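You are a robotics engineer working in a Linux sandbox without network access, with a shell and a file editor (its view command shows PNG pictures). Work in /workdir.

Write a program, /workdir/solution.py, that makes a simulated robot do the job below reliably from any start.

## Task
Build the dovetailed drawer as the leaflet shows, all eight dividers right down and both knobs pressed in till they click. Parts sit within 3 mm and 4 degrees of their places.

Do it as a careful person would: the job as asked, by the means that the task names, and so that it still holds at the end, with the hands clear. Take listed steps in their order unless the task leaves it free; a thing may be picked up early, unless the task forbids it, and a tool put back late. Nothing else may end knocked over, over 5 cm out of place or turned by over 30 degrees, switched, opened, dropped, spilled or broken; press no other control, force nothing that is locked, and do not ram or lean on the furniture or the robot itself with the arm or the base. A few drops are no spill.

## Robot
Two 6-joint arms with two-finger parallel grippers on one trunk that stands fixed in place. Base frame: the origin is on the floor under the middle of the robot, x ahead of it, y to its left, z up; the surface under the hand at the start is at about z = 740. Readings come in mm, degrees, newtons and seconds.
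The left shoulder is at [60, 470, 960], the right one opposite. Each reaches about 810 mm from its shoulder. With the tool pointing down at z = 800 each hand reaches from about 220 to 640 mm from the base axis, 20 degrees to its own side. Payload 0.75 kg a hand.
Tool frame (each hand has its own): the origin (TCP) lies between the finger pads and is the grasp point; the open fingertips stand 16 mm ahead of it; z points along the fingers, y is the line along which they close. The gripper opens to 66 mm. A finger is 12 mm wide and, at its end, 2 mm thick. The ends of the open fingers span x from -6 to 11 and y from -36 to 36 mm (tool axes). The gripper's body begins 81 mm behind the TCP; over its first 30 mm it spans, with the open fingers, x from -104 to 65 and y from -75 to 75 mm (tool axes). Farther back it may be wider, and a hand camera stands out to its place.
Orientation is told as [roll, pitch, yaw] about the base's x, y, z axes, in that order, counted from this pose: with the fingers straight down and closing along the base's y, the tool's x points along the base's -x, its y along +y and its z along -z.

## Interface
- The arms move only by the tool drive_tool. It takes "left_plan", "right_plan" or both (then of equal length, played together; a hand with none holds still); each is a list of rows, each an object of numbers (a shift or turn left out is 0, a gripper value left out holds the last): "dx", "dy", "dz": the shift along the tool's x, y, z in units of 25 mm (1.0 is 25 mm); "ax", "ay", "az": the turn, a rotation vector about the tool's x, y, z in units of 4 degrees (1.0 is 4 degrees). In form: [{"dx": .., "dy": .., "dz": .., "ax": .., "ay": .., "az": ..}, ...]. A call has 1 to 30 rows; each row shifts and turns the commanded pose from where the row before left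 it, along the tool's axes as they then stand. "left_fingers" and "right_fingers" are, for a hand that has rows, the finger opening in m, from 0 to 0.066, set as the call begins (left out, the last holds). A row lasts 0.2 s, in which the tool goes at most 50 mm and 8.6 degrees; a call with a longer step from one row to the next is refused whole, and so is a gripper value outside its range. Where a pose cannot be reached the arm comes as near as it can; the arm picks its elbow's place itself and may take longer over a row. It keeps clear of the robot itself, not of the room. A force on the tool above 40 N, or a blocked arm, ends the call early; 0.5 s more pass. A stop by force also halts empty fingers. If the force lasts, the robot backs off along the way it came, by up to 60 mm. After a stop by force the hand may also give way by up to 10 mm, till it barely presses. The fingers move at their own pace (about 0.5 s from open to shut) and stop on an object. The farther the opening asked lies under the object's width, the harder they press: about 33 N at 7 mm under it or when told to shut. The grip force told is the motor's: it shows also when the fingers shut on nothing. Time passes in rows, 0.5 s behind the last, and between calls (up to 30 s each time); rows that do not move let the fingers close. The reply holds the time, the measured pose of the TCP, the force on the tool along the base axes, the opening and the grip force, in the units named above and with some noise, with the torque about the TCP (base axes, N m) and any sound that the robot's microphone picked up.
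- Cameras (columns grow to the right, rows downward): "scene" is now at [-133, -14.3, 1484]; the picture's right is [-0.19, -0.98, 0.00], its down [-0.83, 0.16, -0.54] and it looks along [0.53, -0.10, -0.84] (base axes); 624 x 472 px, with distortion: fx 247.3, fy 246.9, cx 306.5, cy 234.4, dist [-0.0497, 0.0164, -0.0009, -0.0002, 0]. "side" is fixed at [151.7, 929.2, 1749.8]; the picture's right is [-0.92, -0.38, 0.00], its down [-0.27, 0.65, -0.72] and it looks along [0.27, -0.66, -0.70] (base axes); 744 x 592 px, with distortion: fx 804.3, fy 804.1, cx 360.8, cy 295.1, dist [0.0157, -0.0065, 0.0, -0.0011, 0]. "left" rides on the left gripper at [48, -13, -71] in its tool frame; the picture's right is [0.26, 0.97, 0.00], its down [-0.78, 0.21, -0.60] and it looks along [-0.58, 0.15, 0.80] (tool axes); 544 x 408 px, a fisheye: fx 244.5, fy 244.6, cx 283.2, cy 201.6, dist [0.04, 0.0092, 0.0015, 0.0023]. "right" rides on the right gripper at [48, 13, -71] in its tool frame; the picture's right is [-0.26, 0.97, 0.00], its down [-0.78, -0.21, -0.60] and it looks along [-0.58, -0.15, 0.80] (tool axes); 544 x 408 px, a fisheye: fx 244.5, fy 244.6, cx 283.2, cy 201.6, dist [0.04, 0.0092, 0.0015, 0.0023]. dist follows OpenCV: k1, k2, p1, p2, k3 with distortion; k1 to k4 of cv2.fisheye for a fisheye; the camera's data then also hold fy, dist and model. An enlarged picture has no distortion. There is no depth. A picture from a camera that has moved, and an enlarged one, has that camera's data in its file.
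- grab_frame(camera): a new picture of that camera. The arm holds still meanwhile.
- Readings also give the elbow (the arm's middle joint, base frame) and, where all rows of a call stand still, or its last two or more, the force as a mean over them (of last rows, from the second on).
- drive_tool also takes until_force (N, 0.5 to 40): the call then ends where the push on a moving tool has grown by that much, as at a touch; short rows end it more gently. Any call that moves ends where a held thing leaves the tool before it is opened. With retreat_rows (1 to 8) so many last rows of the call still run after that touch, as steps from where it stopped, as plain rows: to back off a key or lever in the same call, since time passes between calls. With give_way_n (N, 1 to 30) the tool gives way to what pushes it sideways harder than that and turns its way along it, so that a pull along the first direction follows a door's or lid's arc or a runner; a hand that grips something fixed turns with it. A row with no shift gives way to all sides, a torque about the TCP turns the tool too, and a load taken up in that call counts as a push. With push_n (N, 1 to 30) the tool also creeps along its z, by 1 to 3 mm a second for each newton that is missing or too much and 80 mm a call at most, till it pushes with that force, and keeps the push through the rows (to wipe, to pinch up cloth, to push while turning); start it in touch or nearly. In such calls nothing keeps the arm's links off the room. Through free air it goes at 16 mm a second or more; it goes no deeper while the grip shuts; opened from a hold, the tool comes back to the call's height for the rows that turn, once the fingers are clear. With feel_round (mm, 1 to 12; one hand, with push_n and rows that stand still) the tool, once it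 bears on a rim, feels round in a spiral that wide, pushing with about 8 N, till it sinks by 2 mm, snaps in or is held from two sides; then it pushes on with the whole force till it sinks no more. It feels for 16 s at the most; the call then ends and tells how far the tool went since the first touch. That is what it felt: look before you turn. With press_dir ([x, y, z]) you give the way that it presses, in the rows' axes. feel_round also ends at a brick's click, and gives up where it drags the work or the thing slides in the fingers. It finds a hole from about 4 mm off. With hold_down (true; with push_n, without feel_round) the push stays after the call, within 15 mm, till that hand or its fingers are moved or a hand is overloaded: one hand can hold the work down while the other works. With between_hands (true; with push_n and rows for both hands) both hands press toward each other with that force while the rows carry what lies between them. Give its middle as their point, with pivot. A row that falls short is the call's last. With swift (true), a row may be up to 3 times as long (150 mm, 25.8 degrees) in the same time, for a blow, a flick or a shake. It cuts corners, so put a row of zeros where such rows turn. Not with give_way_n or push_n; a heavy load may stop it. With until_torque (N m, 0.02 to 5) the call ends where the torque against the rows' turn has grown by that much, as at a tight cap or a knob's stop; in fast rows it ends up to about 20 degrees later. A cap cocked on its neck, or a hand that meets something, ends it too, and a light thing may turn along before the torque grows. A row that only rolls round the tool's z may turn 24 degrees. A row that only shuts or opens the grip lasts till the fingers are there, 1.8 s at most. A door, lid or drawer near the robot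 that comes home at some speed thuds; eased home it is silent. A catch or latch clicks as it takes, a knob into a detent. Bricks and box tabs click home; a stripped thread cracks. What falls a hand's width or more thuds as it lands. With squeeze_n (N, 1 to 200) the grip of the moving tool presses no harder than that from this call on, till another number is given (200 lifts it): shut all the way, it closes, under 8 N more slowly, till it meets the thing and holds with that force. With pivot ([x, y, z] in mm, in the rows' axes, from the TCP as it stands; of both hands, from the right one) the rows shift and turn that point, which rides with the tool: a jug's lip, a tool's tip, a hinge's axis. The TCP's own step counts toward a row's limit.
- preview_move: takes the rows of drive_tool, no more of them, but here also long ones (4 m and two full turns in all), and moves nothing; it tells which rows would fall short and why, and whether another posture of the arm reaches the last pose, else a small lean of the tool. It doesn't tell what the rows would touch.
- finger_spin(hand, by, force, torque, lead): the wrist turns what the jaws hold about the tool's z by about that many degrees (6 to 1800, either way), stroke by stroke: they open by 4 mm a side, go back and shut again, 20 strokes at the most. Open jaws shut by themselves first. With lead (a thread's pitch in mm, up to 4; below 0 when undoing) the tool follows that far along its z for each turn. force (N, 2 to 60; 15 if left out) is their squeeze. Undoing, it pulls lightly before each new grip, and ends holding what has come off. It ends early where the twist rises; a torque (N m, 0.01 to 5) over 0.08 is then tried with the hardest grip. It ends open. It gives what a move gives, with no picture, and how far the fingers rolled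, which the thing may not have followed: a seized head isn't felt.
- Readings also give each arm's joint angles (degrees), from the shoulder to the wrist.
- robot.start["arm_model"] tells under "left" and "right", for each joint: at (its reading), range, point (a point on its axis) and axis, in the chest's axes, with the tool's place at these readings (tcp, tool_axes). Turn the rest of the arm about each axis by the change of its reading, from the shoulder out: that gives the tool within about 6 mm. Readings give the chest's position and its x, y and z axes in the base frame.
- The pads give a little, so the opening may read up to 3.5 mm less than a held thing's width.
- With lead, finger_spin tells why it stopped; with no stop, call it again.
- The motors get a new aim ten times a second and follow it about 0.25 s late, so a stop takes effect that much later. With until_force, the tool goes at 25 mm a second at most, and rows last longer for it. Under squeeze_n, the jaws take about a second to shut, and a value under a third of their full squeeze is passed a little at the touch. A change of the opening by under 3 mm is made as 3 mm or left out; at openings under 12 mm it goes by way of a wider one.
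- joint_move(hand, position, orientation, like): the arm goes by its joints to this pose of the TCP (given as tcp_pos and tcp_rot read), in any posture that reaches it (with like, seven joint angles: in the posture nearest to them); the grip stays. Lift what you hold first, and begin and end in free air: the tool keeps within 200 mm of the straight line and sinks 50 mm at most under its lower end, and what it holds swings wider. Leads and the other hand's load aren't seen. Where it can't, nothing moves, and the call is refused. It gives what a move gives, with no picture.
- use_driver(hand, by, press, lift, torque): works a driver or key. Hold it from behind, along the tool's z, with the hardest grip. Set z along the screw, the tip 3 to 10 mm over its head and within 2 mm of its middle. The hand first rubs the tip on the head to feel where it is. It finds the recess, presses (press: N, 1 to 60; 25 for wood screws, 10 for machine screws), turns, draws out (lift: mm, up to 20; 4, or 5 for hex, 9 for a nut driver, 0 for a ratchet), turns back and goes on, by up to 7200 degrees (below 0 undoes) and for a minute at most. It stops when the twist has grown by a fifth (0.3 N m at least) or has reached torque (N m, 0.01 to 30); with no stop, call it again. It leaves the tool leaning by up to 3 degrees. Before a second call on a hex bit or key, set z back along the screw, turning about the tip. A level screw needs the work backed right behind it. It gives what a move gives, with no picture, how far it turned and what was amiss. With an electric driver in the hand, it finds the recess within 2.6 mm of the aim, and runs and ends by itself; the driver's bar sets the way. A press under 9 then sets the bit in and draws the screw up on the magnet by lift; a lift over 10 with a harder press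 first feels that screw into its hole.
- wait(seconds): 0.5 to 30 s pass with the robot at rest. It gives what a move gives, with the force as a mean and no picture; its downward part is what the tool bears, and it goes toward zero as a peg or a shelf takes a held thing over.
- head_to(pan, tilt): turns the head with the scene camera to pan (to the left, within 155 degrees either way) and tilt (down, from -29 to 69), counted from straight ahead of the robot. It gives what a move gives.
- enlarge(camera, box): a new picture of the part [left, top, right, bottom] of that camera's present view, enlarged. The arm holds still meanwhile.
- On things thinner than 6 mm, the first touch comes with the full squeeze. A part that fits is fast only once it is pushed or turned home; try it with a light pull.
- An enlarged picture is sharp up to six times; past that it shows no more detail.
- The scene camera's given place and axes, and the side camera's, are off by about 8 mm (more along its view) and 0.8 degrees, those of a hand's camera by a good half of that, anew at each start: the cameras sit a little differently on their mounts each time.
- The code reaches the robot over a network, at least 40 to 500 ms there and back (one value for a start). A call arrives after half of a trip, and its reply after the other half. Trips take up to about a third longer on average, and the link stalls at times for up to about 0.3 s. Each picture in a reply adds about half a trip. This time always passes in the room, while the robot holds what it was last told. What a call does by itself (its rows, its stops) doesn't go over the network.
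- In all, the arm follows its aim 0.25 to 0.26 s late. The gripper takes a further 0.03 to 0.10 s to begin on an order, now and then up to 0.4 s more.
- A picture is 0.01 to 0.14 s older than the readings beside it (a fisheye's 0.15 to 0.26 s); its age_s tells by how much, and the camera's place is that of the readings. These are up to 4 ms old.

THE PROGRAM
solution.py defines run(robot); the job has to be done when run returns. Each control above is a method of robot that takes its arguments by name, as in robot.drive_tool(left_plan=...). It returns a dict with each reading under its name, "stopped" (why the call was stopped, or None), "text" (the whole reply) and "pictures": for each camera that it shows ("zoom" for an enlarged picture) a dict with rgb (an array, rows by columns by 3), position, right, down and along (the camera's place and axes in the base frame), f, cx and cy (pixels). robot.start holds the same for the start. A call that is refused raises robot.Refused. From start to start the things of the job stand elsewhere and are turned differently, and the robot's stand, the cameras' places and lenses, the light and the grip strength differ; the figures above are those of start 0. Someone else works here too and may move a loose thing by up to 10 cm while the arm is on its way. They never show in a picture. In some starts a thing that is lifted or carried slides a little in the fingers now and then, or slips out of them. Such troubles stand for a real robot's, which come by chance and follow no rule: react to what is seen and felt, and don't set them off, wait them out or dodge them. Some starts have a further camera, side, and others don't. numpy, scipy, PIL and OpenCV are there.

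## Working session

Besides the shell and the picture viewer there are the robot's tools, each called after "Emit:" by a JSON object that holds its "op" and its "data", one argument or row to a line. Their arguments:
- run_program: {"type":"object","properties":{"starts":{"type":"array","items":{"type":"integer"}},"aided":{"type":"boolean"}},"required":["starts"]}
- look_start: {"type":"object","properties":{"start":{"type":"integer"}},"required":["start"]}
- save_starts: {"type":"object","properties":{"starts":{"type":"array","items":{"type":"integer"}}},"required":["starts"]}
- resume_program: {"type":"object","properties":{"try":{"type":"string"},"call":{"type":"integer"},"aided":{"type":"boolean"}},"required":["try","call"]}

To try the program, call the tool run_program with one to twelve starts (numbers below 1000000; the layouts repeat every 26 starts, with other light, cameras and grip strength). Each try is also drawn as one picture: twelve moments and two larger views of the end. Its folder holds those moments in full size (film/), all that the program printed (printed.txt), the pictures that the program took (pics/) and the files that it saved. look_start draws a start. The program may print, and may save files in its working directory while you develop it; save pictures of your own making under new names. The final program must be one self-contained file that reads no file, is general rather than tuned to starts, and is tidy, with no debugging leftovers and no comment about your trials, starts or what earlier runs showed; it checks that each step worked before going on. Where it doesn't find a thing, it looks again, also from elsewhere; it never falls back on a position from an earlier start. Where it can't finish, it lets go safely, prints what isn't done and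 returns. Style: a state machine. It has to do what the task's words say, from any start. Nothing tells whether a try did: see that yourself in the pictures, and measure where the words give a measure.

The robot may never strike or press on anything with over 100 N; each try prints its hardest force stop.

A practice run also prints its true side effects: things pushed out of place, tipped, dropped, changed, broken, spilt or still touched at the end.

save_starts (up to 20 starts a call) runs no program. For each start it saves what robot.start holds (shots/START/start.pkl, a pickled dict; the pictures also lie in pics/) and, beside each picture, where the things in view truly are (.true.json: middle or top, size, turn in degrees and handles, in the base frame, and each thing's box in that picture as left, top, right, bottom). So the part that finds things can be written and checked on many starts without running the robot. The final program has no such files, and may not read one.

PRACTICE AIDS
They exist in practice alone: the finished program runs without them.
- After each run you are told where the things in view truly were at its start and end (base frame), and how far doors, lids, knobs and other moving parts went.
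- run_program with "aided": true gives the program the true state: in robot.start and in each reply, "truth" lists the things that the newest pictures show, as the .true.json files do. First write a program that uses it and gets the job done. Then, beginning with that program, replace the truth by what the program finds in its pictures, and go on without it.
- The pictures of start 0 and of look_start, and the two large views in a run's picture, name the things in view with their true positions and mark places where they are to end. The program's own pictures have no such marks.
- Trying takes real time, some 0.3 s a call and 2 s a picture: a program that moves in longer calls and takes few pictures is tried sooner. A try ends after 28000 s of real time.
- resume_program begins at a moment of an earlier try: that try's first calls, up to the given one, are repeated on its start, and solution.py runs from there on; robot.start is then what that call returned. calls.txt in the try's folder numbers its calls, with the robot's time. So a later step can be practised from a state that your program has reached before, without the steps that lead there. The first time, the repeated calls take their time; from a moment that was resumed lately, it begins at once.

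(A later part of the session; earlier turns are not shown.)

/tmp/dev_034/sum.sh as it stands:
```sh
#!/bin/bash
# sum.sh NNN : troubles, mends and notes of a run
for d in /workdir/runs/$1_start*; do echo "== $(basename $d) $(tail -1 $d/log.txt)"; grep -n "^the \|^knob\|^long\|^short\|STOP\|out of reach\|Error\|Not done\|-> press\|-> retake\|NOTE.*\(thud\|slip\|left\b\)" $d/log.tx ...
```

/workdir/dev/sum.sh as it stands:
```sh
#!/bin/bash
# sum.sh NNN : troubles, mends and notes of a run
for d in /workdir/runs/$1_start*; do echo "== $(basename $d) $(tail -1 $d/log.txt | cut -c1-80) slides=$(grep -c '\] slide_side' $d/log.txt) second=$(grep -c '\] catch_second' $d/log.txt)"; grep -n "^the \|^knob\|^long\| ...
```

Emit:
{"op": "run_program", "data": {
  "starts": [10,15,17,19,24,13,16,23,25,26]
}}

```text
start 10: the program ran to its end; ended at 1234 s after 716 calls; force stops 0; side effects: none; picture: runs/037_start10/film.png
truly, at the start (base frame, mm): oak drawer bottom middle [415.0, -70.0, 745.0], turned -162.0 degrees; dovetailed side middle [509.0, 94.0, 768.0], turned -98.0 degrees; dovetailed side middle [606.0, -285.0, 768.0], turned 92.0 degrees; ash back board middle [396.0, 428.0, 768.0], turned 166.0 degrees; walnut face board middle [561.0, -554.0, 768.0], turned 175.0 degrees; long divider middle [428.0, 255.0, 767.0], turned -11.0 degrees; long divider middle [422.0, 221.0, 767.0], turned -11.0 degrees; long divider middle [416.0, 186.0, 767.0], turned -11.0 degrees; short divider middle [439.0, -324.0, 767.0], turned -7.0 degrees; short divider middle [434.0, -359.0, 767.0], turned -7.0 degrees; short divider middle [430.0, -394.0, 767.0], turned -7.0 degrees; short divider middle [426.0, -428.0, 767.0], turned -7.0 degrees;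 short divider middle [422.0, -463.0, 767.0], turned -7.0 degrees; turned knob middle [724.0, -384.0, 760.0], turned -126.0 degrees; turned knob middle [689.0, -432.0, 760.0], turned -126.0 degrees; wide grooved holder middle [430.0, -394.0, 749.0], turned -97.0 degrees
truly, at the end (base frame, mm): oak drawer bottom middle [369.0, -27.0, 745.0], turned -175.0 degrees; dovetailed side middle [490.0, -17.0, 768.0], turned -175.0 degrees; dovetailed side middle [248.0, -37.0, 768.0], turned 5.0 degrees; ash back board middle [362.0, 56.0, 768.0], turned -175.0 degrees; walnut face board middle [376.0, -111.0, 768.0], turned 5.0 degrees; long divider middle [369.0, -28.0, 770.0], turned -175.0 degrees; long divider middle [366.0, 11.0, 770.0], turned -175.0 degrees; long divider middle [372.0, -66.0, 770.0], turned 5.0 degrees; short divider middle [291.0, -34.0, 770.0], turned 95.0 degrees; short divider middle [330.0, -31.0, 770.0], turned 95.0 degrees; short divider middle [369.0, -27.0, 770.0], turned -85.0 degrees; short divider middle [408.0, -24.0, 770.0], turned 95.0 degrees; short divider middle [447.0, -21.0, 770.0], turned 95.0 degrees; turned knob middle [319.0, -132.0, 768.0], turned 5.0 degrees; turned knob middle [437.0, -123.0, 768.0], turned 5.0 degrees; wide grooved holder middle [430.0, -395.0, 749.0], turned -97.0 degrees
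END real 1387 left 0 [('the far side', 1), ('long divider 3', 1), ('long divider 1', 1)]

start 15: the program ran to its end; ended at 890 s after 478 calls; force stops 0; side effects: none; picture: runs/037_start15/film.png
truly, at the start (base frame, mm): oak drawer bottom middle [494.0, 62.0, 745.0], turned 18.0 degrees; dovetailed side middle [455.0, 226.0, 768.0], turned -109.0 degrees; dovetailed side middle [532.0, -95.0, 768.0], turned 102.0 degrees; ash back board middle [432.0, 498.0, 768.0], turned -170.0 degrees; walnut face board middle [584.0, -402.0, 768.0], turned -162.0 degrees; long divider middle [501.0, 384.0, 767.0], turned -12.0 degrees; long divider middle [494.0, 350.0, 767.0], turned -12.0 degrees; long divider middle [487.0, 316.0, 767.0], turned -12.0 degrees; short divider middle [477.0, -162.0, 767.0], turned -3.0 degrees; short divider middle [475.0, -197.0, 767.0], turned -3.0 degrees; short divider middle [473.0, -232.0, 767.0], turned -3.0 degrees; short divider middle [471.0, -267.0, 767.0], turned -3.0 degrees; short divider middle [470.0, -302.0, 767.0], turned -3.0 degrees; turned knob middle [685.0, -212.0, 760.0], turned -69.0 degrees; turned knob middle [707.0, -268.0, 760.0], turned -69.0 degrees; narrow grooved holder middle [494.0, 350.0, 749.0], turned -102.0 degrees
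truly, at the end (base frame, mm): oak drawer bottom middle [378.0, 10.0, 745.0], turned 7.0 degrees; dovetailed side middle [498.0, 25.0, 768.0], turned -173.0 degrees; dovetailed side middle [257.0, -4.0, 768.0], turned 7.0 degrees; ash back board middle [368.0, 94.0, 768.0], turned -173.0 degrees; walnut face board middle [387.0, -74.0, 768.0], turned 7.0 degrees; long divider middle [378.0, 10.0, 770.0], turned -173.0 degrees; long divider middle [451.0, 333.0, 761.0], turned -29.0 degrees; long divider middle [382.0, -29.0, 770.0], turned -173.0 degrees; short divider middle [477.0, -162.0, 767.0], turned -3.0 degrees; short divider middle [475.0, -197.0, 767.0], turned -3.0 degrees; short divider middle [473.0, -232.0, 767.0], turned -3.0 degrees; short divider middle [471.0, -267.0, 767.0], turned -3.0 degrees; short divider middle [470.0, -302.0, 767.0], turned -3.0 degrees; turned knob middle [331.0, -97.0, 768.0], turned 7.0 degrees; turned knob middle [448.0, -83.0, 768.0], turned 7.0 degrees; narrow grooved holder middle [494.0, 350.0, 749.0], turned -102.0 degrees
END real 914 left 6 [('the near side', 2), ('long divider 3', 4)]

start 17: the program ran to its end; ended at 1758 s after 967 calls; force stops 0; side effects: none; picture: runs/037_start17/film.png
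truly, at the start (base frame, mm): oak drawer bottom middle [452.0, -3.0, 745.0], turned -82.0 degrees; dovetailed side middle [539.0, 157.0, 768.0], turned -87.0 degrees; dovetailed side middle [539.0, -196.0, 768.0], turned 95.0 degrees; ash back board middle [551.0, 419.0, 768.0], turned 152.0 degrees; walnut face board middle [418.0, -494.0, 768.0], turned -172.0 degrees; long divider middle [509.0, 280.0, 767.0], turned 5.0 degrees; long divider middle [512.0, 245.0, 767.0], turned 5.0 degrees; long divider middle [515.0, 210.0, 767.0], turned 5.0 degrees; short divider middle [470.0, -267.0, 767.0], turned -5.0 degrees; short divider middle [467.0, -302.0, 767.0], turned -5.0 degrees; short divider middle [463.0, -337.0, 767.0], turned -5.0 degrees; short divider middle [460.0, -372.0, 767.0], turned -5.0 degrees; short divider middle [457.0, -407.0, 767.0], turned -5.0 degrees; turned knob middle [662.0, -286.0, 760.0], turned -73.0 degrees; turned knob middle [680.0, -343.0, 760.0], turned -73.0 degrees; narrow grooved holder middle [512.0, 245.0, 749.0], turned -85.0 degrees
truly, at the end (base frame, mm): oak drawer bottom middle [384.0, 7.0, 745.0], turned -16.0 degrees; dovetailed side middle [267.0, 41.0, 768.0], turned -16.0 degrees; dovetailed side middle [500.0, -26.0, 768.0], turned 164.0 degrees; ash back board middle [406.0, 87.0, 768.0], turned 164.0 degrees; walnut face board middle [360.0, -75.0, 768.0], turned -16.0 degrees; long divider middle [372.0, -30.0, 770.0], turned -16.0 degrees; long divider middle [383.0, 8.0, 770.0], turned -16.0 degrees; long divider middle [394.0, 45.0, 770.0], turned -16.0 degrees; short divider middle [308.0, 30.0, 770.0], turned 74.0 degrees; short divider middle [383.0, 7.0, 770.0], turned 74.0 degrees; short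 divider middle [421.0, -4.0, 770.0], turned 74.0 degrees; short divider middle [345.0, 18.0, 770.0], turned 74.0 degrees; short divider middle [459.0, -14.0, 770.0], turned 74.0 degrees; turned knob middle [299.0, -75.0, 768.0], turned -16.0 degrees; turned knob middle [413.0, -107.0, 768.0], turned -16.0 degrees; wide grooved holder middle [463.0, -337.0, 749.0], turned -95.0 degrees
END real 1672 left 0 [('the near side', 3), ('short divider 5', 1), ('short divider 4', 1)]

start 19: the program ran to its end; ended at 93 s after 42 calls; force stops 0; side effects: none; picture: runs/037_start19/film.png
truly, at the start (base frame, mm): oak drawer bottom middle [528.0, 86.0, 745.0], turned 32.0 degrees; dovetailed side middle [561.0, 253.0, 768.0], turned -92.0 degrees; dovetailed side middle [618.0, -152.0, 768.0], turned 89.0 degrees; ash back board middle [722.0, 470.0, 768.0], turned 175.0 degrees; walnut face board middle [548.0, -367.0, 768.0], turned 178.0 degrees; long divider middle [491.0, 366.0, 767.0], turned 1.0 degrees; long divider middle [491.0, 331.0, 767.0], turned 1.0 degrees; long divider middle [492.0, 296.0, 767.0], turned 1.0 degrees; short divider middle [382.0, -106.0, 767.0], turned 6.0 degrees; short divider middle [386.0, -141.0, 767.0], turned 6.0 degrees; short divider middle [390.0, -176.0, 767.0], turned 6.0 degrees; short divider middle [394.0, -210.0, 767.0], turned 6.0 degrees; short divider middle [398.0, -245.0, 767.0], turned 6.0 degrees; turned knob middle [555.0, -244.0, 760.0], turned -90.0 degrees; turned knob middle [555.0, -304.0, 760.0], turned -90.0 degrees; wide grooved holder middle [390.0, -176.0, 749.0], turned -84.0 degrees
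truly, at the end (base frame, mm): oak drawer bottom middle [384.0, 82.0, 745.0], turned 10.0 degrees; dovetailed side middle [561.0, 253.0, 768.0], turned -92.0 degrees; dovetailed side middle [618.0, -152.0, 768.0], turned 89.0 degrees; ash back board middle [722.0, 470.0, 768.0], turned 175.0 degrees; walnut face board middle [548.0, -367.0, 768.0], turned 178.0 degrees; long divider middle [491.0, 366.0, 767.0], turned 1.0 degrees; long divider middle [491.0, 331.0, 767.0], turned 1.0 degrees; long divider middle [492.0, 296.0, 767.0], turned 1.0 degrees; short divider middle [382.0, -106.0, 767.0], turned 6.0 degrees; short divider middle [386.0, -141.0, 767.0], turned 6.0 degrees; short divider middle [390.0, -176.0, 767.0], turned 6.0 degrees; short divider middle [394.0, -210.0, 767.0], turned 6.0 degrees; short divider middle [398.0, -245.0, 767.0], turned 6.0 degrees; turned knob middle [555.0, -244.0, 760.0], turned -90.0 degrees; turned knob middle [555.0, -304.0, 760.0], turned -90.0 degrees; narrow grooved holder middle [491.0, 331.0, 749.0], turned -89.0 degrees
END real 124 left 14 [('the far side', 4)]

start 24: the program ran to its end; ended at 508 s after 275 calls; force stops 0; side effects: none; picture: runs/037_start24/film.png
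truly, at the start (base frame, mm): oak drawer bottom middle [520.0, 141.0, 745.0], turned 42.0 degrees; dovetailed side middle [512.0, 313.0, 768.0], turned -88.0 degrees; dovetailed side middle [413.0, -54.0, 768.0], turned 81.0 degrees; ash back board middle [531.0, 576.0, 768.0], turned 178.0 degrees; walnut face board middle [645.0, -313.0, 768.0], turned 170.0 degrees; long divider middle [571.0, 455.0, 767.0], turned -20.0 degrees; long divider middle [558.0, 422.0, 767.0], turned -20.0 degrees; long divider middle [546.0, 389.0, 767.0], turned -20.0 degrees; short divider middle [414.0, -127.0, 767.0], turned -3.0 degrees; short divider middle [413.0, -162.0, 767.0], turned -3.0 degrees; short divider middle [411.0, -197.0, 767.0], turned -3.0 degrees; short divider middle [410.0, -232.0, 767.0], turned -3.0 degrees; short divider middle [408.0, -267.0, 767.0], turned -3.0 degrees; turned knob middle [642.0, -48.0, 760.0], turned -94.0 degrees; turned knob middle [638.0, -108.0, 760.0], turned -94.0 degrees; narrow grooved holder middle [558.0, 422.0, 749.0], turned -110.0 degrees
truly, at the end (base frame, mm): oak drawer bottom middle [380.0, 65.0, 745.0], turned 6.0 degrees; dovetailed side middle [501.0, 78.0, 768.0], turned -174.0 degrees; dovetailed side middle [260.0, 52.0, 768.0], turned 6.0 degrees; ash back board middle [371.0, 148.0, 768.0], turned -174.0 degrees; walnut face board middle [390.0, -20.0, 768.0], turned 6.0 degrees; long divider middle [571.0, 455.0, 767.0], turned -20.0 degrees; long divider middle [558.0, 422.0, 767.0], turned -20.0 degrees; long divider middle [546.0, 389.0, 767.0], turned -20.0 degrees; short divider middle [414.0, -127.0, 767.0], turned -3.0 degrees; short divider middle [413.0, -162.0, 767.0], turned -3.0 degrees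; short divider middle [411.0, -197.0, 767.0], turned -3.0 degrees; short divider middle [410.0, -232.0, 767.0], turned -3.0 degrees; short divider middle [408.0, -267.0, 767.0], turned -3.0 degrees; turned knob middle [642.0, -49.0, 760.0], turned -94.0 degrees; turned knob middle [450.0, -30.0, 768.0], turned 6.0 degrees; narrow grooved holder middle [558.0, 422.0, 749.0], turned -110.0 degrees
END real 542 left 9 [('knob 2', 4)]

start 13: the program ran to its end; ended at 1058 s after 567 calls; force stops 0; side effects: drawer cross0 is still touched; picture: runs/037_start13/film.png
truly, at the start (base frame, mm): oak drawer bottom middle [507.0, -2.0, 745.0], turned 141.0 degrees; dovetailed side middle [526.0, 193.0, 768.0], turned -79.0 degrees; dovetailed side middle [529.0, -166.0, 768.0], turned 87.0 degrees; ash back board middle [640.0, 475.0, 768.0], turned 6.0 degrees; walnut face board middle [551.0, -457.0, 768.0], turned -174.0 degrees; long divider middle [512.0, 353.0, 767.0], turned -24.0 degrees; long divider middle [498.0, 321.0, 767.0], turned -24.0 degrees; long divider middle [483.0, 289.0, 767.0], turned -24.0 degrees; short divider middle [519.0, -218.0, 767.0], turned 4.0 degrees; short divider middle [521.0, -253.0, 767.0], turned 4.0 degrees; short divider middle [524.0, -288.0, 767.0], turned 4.0 degrees; short divider middle [526.0, -323.0, 767.0], turned 4.0 degrees; short divider middle [529.0, -358.0, 767.0], turned 4.0 degrees; turned knob middle [669.0, -302.0, 760.0], turned -85.0 degrees; turned knob middle [674.0, -362.0, 760.0], turned -85.0 degrees; narrow grooved holder middle [498.0, 321.0, 749.0], turned -114.0 degrees
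truly, at the end (base frame, mm): oak drawer bottom middle [371.0, 4.0, 745.0], turned 174.0 degrees; dovetailed side middle [250.0, 16.0, 768.0], turned -6.0 degrees; dovetailed side middle [492.0, -8.0, 768.0], turned 174.0 degrees; ash back board middle [380.0, 87.0, 768.0], turned 174.0 degrees; walnut face board middle [362.0, -81.0, 768.0], turned -6.0 degrees; long divider middle [371.0, 4.0, 770.0], turned 174.0 degrees; long divider middle [375.0, 43.0, 770.0], turned -6.0 degrees; long divider middle [368.0, -35.0, 770.0], turned 174.0 degrees; short divider middle [435.0, -28.0, 817.0], turned 84.0 degrees; short divider middle [521.0, -253.0, 767.0], turned 4.0 degrees; short divider middle [524.0, -288.0, 767.0], turned 4.0 degrees; short divider middle [526.0, -323.0, 767.0], turned 4.0 degrees; short divider middle [529.0, -358.0, 767.0], turned 4.0 degrees; turned knob middle [302.0, -92.0, 768.0], turned -6.0 degrees; turned knob middle [419.0, -104.0, 768.0], turned -6.0 degrees; wide grooved holder middle [524.0, -288.0, 749.0], turned -86.0 degrees
END real 1146 left 5 [('the back', 1), ('long divider 2', 2), ('long divider 3', 1), ('short divider 1', 4)]

start 16: the program ran to its end; ended at 685 s after 353 calls; force stops 2, the hardest at 40 N; side effects: drawer long2 is still touched; picture: runs/037_start16/film.png
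truly, at the start (base frame, mm): oak drawer bottom middle [492.0, 3.0, 745.0], turned -11.0 degrees; dovetailed side middle [524.0, 152.0, 768.0], turned -90.0 degrees; dovetailed side middle [439.0, -162.0, 768.0], turned 87.0 degrees; ash back board middle [653.0, 431.0, 768.0], turned -177.0 degrees; walnut face board middle [615.0, -424.0, 768.0], turned -173.0 degrees; long divider middle [648.0, 350.0, 767.0], turned 0.0 degrees; long divider middle [648.0, 315.0, 767.0], turned 0.0 degrees; long divider middle [648.0, 280.0, 767.0], turned 0.0 degrees; short divider middle [545.0, -213.0, 767.0], turned 0.0 degrees; short divider middle [546.0, -248.0, 767.0], turned 0.0 degrees; short divider middle [546.0, -283.0, 767.0], turned 0.0 degrees; short divider middle [546.0, -318.0, 767.0], turned 0.0 degrees; short divider middle [547.0, -353.0, 767.0], turned 0.0 degrees; turned knob middle [715.0, -278.0, 760.0], turned -90.0 degrees; turned knob middle [715.0, -338.0, 760.0], turned -90.0 degrees; raised panel middle [315.0, 1030.0, 750.0], turned -90.0 degrees
truly, at the end (base frame, mm): oak drawer bottom middle [383.0, -11.0, 745.0], turned -5.0 degrees; dovetailed side middle [262.0, -1.0, 768.0], turned -5.0 degrees; dovetailed side middle [504.0, -22.0, 768.0], turned 175.0 degrees; ash back board middle [390.0, 72.0, 768.0], turned 175.0 degrees; walnut face board middle [376.0, -95.0, 768.0], turned -5.0 degrees; long divider middle [648.0, 350.0, 767.0], turned 0.0 degrees; long divider middle [648.0, 315.0, 767.0], turned 0.0 degrees; long divider middle [380.0, -50.0, 790.0], turned -5.0 degrees; short divider middle [545.0, -213.0, 767.0], turned 0.0 degrees; short divider middle [546.0, -248.0, 767.0], turned 0.0 degrees; short divider middle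 [546.0, -283.0, 767.0], turned 0.0 degrees; short divider middle [546.0, -318.0, 767.0], turned 0.0 degrees; short divider middle [547.0, -353.0, 767.0], turned 0.0 degrees; turned knob middle [433.0, -117.0, 768.0], turned -5.0 degrees; turned knob middle [315.0, -107.0, 768.0], turned -5.0 degrees; wide grooved holder middle [546.0, -283.0, 749.0], turned -90.0 degrees
END real 707 left 8 [('long divider 1', 4)]

start 23: the program ran to its end; ended at 1341 s after 781 calls; force stops 0; side effects: none; picture: runs/037_start23/film.png
truly, at the start (base frame, mm): oak drawer bottom middle [457.0, -47.0, 745.0], turned 177.0 degrees; dovetailed side middle [583.0, 137.0, 768.0], turned -91.0 degrees; dovetailed side middle [470.0, -172.0, 768.0], turned 99.0 degrees; ash back board middle [580.0, 423.0, 768.0], turned 159.0 degrees; walnut face board middle [510.0, -473.0, 768.0], turned -178.0 degrees; long divider middle [418.0, 315.0, 767.0], turned 8.0 degrees; long divider middle [423.0, 280.0, 767.0], turned 8.0 degrees; long divider middle [428.0, 246.0, 767.0], turned 8.0 degrees; short divider middle [416.0, -269.0, 767.0], turned -14.0 degrees; short divider middle [407.0, -303.0, 767.0], turned -14.0 degrees; short divider middle [399.0, -337.0, 767.0], turned -14.0 degrees; short divider middle [390.0, -371.0, 767.0], turned -14.0 degrees; short divider middle [382.0, -405.0, 767.0], turned -14.0 degrees; turned knob middle [603.0, -247.0, 760.0], turned -56.0 degrees; turned knob middle [637.0, -297.0, 760.0], turned -56.0 degrees; wide grooved holder middle [399.0, -337.0, 749.0], turned -104.0 degrees
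truly, at the end (base frame, mm): oak drawer bottom middle [368.0, -6.0, 745.0], turned -179.0 degrees; dovetailed side middle [489.0, -4.0, 768.0], turned -179.0 degrees; dovetailed side middle [247.0, -8.0, 768.0], turned 1.0 degrees; ash back board middle [366.0, 77.0, 768.0], turned -179.0 degrees; walnut face board middle [369.0, -90.0, 768.0], turned 1.0 degrees; long divider middle [367.0, 33.0, 770.0], turned 1.0 degrees; long divider middle [368.0, -6.0, 770.0], turned -179.0 degrees; long divider middle [368.0, -45.0, 770.0], turned -179.0 degrees; short divider middle [289.0, -8.0, 770.0], turned 91.0 degrees; short divider middle [329.0, -7.0, 770.0], turned 91.0 degrees; short divider middle [368.0, -6.0, 770.0], turned 91.0 degrees; short divider middle [407.0, -6.0, 770.0], turned -89.0 degrees; short divider middle [447.0, -5.0, 770.0], turned 91.0 degrees; turned knob middle [429.0, -106.0, 768.0], turned 1.0 degrees; turned knob middle [311.0, -108.0, 768.0], turned 1.0 degrees; wide grooved holder middle [398.0, -339.0, 749.0], turned -104.0 degrees
END real 1437 left 0 [('the far side', 1), ('long divider 2', 2), ('long divider 1', 2)]

start 25: the program ran to its end; ended at 748 s after 374 calls; force stops 0; side effects: drawer long2 is still touched; picture: runs/037_start25/film.png
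truly, at the start (base frame, mm): oak drawer bottom middle [464.0, 20.0, 745.0], turned -18.0 degrees; dovetailed side middle [520.0, 255.0, 768.0], turned -90.0 degrees; dovetailed side middle [573.0, -154.0, 768.0], turned 93.0 degrees; ash back board middle [482.0, 213.0, 768.0], turned -2.0 degrees; walnut face board middle [578.0, -405.0, 768.0], turned -168.0 degrees; long divider middle [433.0, 368.0, 767.0], turned 3.0 degrees; long divider middle [435.0, 333.0, 767.0], turned 3.0 degrees; long divider middle [437.0, 298.0, 767.0], turned 3.0 degrees; short divider middle [370.0, -167.0, 767.0], turned 9.0 degrees; short divider middle [375.0, -202.0, 767.0], turned 9.0 degrees; short divider middle [381.0, -237.0, 767.0], turned 9.0 degrees; short divider middle [386.0, -271.0, 767.0], turned 9.0 degrees; short divider middle [392.0, -306.0, 767.0], turned 9.0 degrees; turned knob middle [539.0, -223.0, 760.0], turned -76.0 degrees; turned knob middle [554.0, -281.0, 760.0], turned -76.0 degrees; wide grooved holder middle [381.0, -237.0, 749.0], turned -81.0 degrees
truly, at the end (base frame, mm): oak drawer bottom middle [362.0, 38.0, 745.0], turned -4.0 degrees; dovetailed side middle [240.0, 47.0, 768.0], turned -4.0 degrees; dovetailed side middle [483.0, 29.0, 768.0], turned 176.0 degrees; ash back board middle [368.0, 121.0, 768.0], turned 176.0 degrees; walnut face board middle [355.0, -46.0, 768.0], turned -4.0 degrees; long divider middle [433.0, 368.0, 767.0], turned 3.0 degrees; long divider middle [435.0, 333.0, 767.0], turned 3.0 degrees; long divider middle [357.0, 0.0, 805.0], turned 176.0 degrees; short divider middle [370.0, -167.0, 767.0], turned 9.0 degrees; short divider middle [375.0, -202.0, 767.0], turned 9.0 degrees; short divider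 middle [381.0, -237.0, 767.0], turned 9.0 degrees; short divider middle [386.0, -271.0, 767.0], turned 9.0 degrees; short divider middle [392.0, -306.0, 767.0], turned 9.0 degrees; turned knob middle [295.0, -59.0, 768.0], turned -4.0 degrees; turned knob middle [413.0, -67.0, 768.0], turned -4.0 degrees; wide grooved holder middle [381.0, -237.0, 749.0], turned -81.0 degrees
END real 810 left 8 [('long divider 1', 4)]

start 26: the program ran to its end; ended at 1213 s after 725 calls; force stops 0; side effects: none; picture: runs/037_start26/film.png
truly, at the start (base frame, mm): oak drawer bottom middle [594.0, -27.0, 745.0], turned -17.0 degrees; dovetailed side middle [572.0, 128.0, 768.0], turned -108.0 degrees; dovetailed side middle [576.0, -176.0, 768.0], turned 85.0 degrees; ash back board middle [518.0, 373.0, 768.0], turned -25.0 degrees; walnut face board middle [606.0, -478.0, 768.0], turned -169.0 degrees; long divider middle [526.0, 263.0, 767.0], turned 0.0 degrees; long divider middle [526.0, 228.0, 767.0], turned 0.0 degrees; long divider middle [525.0, 193.0, 767.0], turned 0.0 degrees; short divider middle [563.0, -266.0, 767.0], turned -2.0 degrees; short divider middle [562.0, -301.0, 767.0], turned -2.0 degrees; short divider middle [561.0, -336.0, 767.0], turned -2.0 degrees; short divider middle [560.0, -371.0, 767.0], turned -2.0 degrees; short divider middle [559.0, -406.0, 767.0], turned -2.0 degrees; turned knob middle [714.0, -283.0, 760.0], turned -72.0 degrees; turned knob middle [732.0, -340.0, 760.0], turned -72.0 degrees; narrow grooved holder middle [526.0, 228.0, 749.0], turned -90.0 degrees
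truly, at the end (base frame, mm): oak drawer bottom middle [372.0, 9.0, 745.0], turned 1.0 degrees; dovetailed side middle [493.0, 11.0, 768.0], turned -179.0 degrees; dovetailed side middle [250.0, 7.0, 768.0], turned 1.0 degrees; ash back board middle [370.0, 92.0, 768.0], turned -179.0 degrees; walnut face board middle [372.0, -77.0, 768.0], turned 1.0 degrees; long divider middle [372.0, -30.0, 770.0], turned 1.0 degrees; long divider middle [371.0, 9.0, 770.0], turned 1.0 degrees; long divider middle [370.0, 47.0, 770.0], turned 1.0 degrees; short divider middle [332.0, 8.0, 770.0], turned 91.0 degrees; short divider middle [292.0, 7.0, 770.0], turned -89.0 degrees; short divider middle [411.0, 10.0, 770.0], turned 91.0 degrees; short divider middle [450.0, 10.0, 770.0], turned 91.0 degrees; short divider middle [371.0, 9.0, 770.0], turned 91.0 degrees; turned knob middle [314.0, -94.0, 768.0], turned 1.0 degrees; turned knob middle [432.0, -92.0, 768.0], turned 1.0 degrees; wide grooved holder middle [561.0, -337.0, 749.0], turned -92.0 degrees
END real 1340 left 0 [('the near side', 1), ('short divider 4', 1)]
```

```bash
cd /workdir; dev/sum.sh 037
```

```text
== 037_start10 END real 1387 slides=1 second=0
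35:the far side: the left arm was stopped: stopped in row 9 (left hand): the held thing left the tool; the commanded pose is now t
307:long divider 1: one end stands on the rim
414:long divider 3: it sticks on the way down
524:checked short divider 2 [ 0.7 -0.3  1.7 -0.1  0.3 -0.0] [ 2.1  1.3]  -> press_down
== 037_start13 END real 1146 slides=0 second=0
112:  look 122 FAILED the back is not where it should be 0.3055318831994842
113:the back: the back is not where it should be
334:long divider 2: one end stands on the rim
363:long divider 2: it sticks on the way down
428:long divider 3: it sticks on the way down
486:short divider 1: one end stands on the rim
503:short divider 1: it stands on the rim
522:short divider 1: it stands on the rim
543:short divider 1: it stands on the rim
== 037_start15 END real 914 slides=3 second=0
91:  look 103 FAILED the side is not where it should be 0.24554246743770855
92:the near side: the side is not where it should be
138:the near side: it is not at its seat
426:long divider 3: the left arm was stopped: stopped in row 12 (left hand): the held thing left the tool; the commanded pose is n
435:  look 456 FAILED the long_holder is not where it should be 0.29529603589749825
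436:long divider 3: the long_holder is not where it should be
445:  look 466 FAILED the long_holder is not where it should be 0.3091360575499583
446:long divider 3: the long_holder is not where it should be
455:  look 476 FAILED the long_holder is not where it should be 0.2965521998887975
456:long divider 3: the long_holder is not where it should be
== 037_start16 END real 707 slides=2 second=0
308:long divider 1: it sticks on the way down
339:long divider 1: it sticks on the way down
345:long divider 1: the left arm was stopped: stopped in row 6 (left hand): the force on the tool passed its limit at 40 N (the re
351:long divider 1: the left arm was stopped: stopped in row 6 (left hand): the force on the tool passed its limit at 40 N (the re
== 037_start17 END real 1672 slides=11 second=0
147:the near side: it is not at its seat
221:the near side: it is not at its seat
297:the near side: it is not at its seat
759:short divider 4: the right arm was stopped: stopped in row 5 (right hand): the held thing left the tool; the commanded pose is
828:short divider 5: one end stands on the rim
== 037_start19 END real 124 slides=0 second=0
20:the far side: no hand can take it
27:the far side: no hand can take it
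33:the far side: no hand can take it
39:the far side: no hand can take it
== 037_start23 END real 1437 slides=3 second=0
93:the far side: it is not at its seat
362:long divider 1: one end stands on the rim
383:long divider 1: one end stands on the rim
438:long divider 2: one end stands on the rim
458:long divider 2: one end stands on the rim
== 037_start24 END real 542 slides=2 second=1
241:knob 2: no hand can take it
247:knob 2: no hand can take it
252:knob 2: no hand can take it
257:knob 2: no hand can take it
== 037_start25 END real 810 slides=0 second=0
285:long divider 1: one end stands on the rim
304:long divider 1: one end stands on the rim
330:long divider 1: it sticks on the way down
353:long divider 1: one end stands on the rim
== 037_start26 END real 1340 slides=4 second=0
144:the near side: it is not at its seat
221:checked the back [-1.0 -0.6  1.2 -0.0  0.5 -0.0] [ 2.3  0.2]  -> press_down
578:short divider 4: the right arm was stopped: stopped in row 7 (right hand): the held thing left the tool; the commanded pose is
```

```bash
cd /workdir; wc -l dev/*.py; ls runs | tail -30
```

```text
    87 dev/a_head.py
   196 dev/b_shapes.py
   328 dev/c_vision.py
   321 dev/d_arm.py
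   147 dev/e_find.py
   223 dev/f_bench.py
    89 dev/g_drag.py
    71 dev/h_grasp.py
   497 dev/i_build.py
     9 dev/mont.py
    76 dev/off.py
    95 dev/z_dev.py
    33 dev/z_exp.py
  2172 total
033_start6
034_start10
034_start11
034_start3
034_start5
034_start6
034_start7
034_start8
034_start9
035_start12
035_start13
035_start14
035_start15
035_start16
035_start17
035_start18
035_start19
035_start20
035_start22
036_start12
037_start10
037_start13
037_start15
037_start16
037_start17
037_start19
037_start23
037_start24
037_start25
037_start26
```

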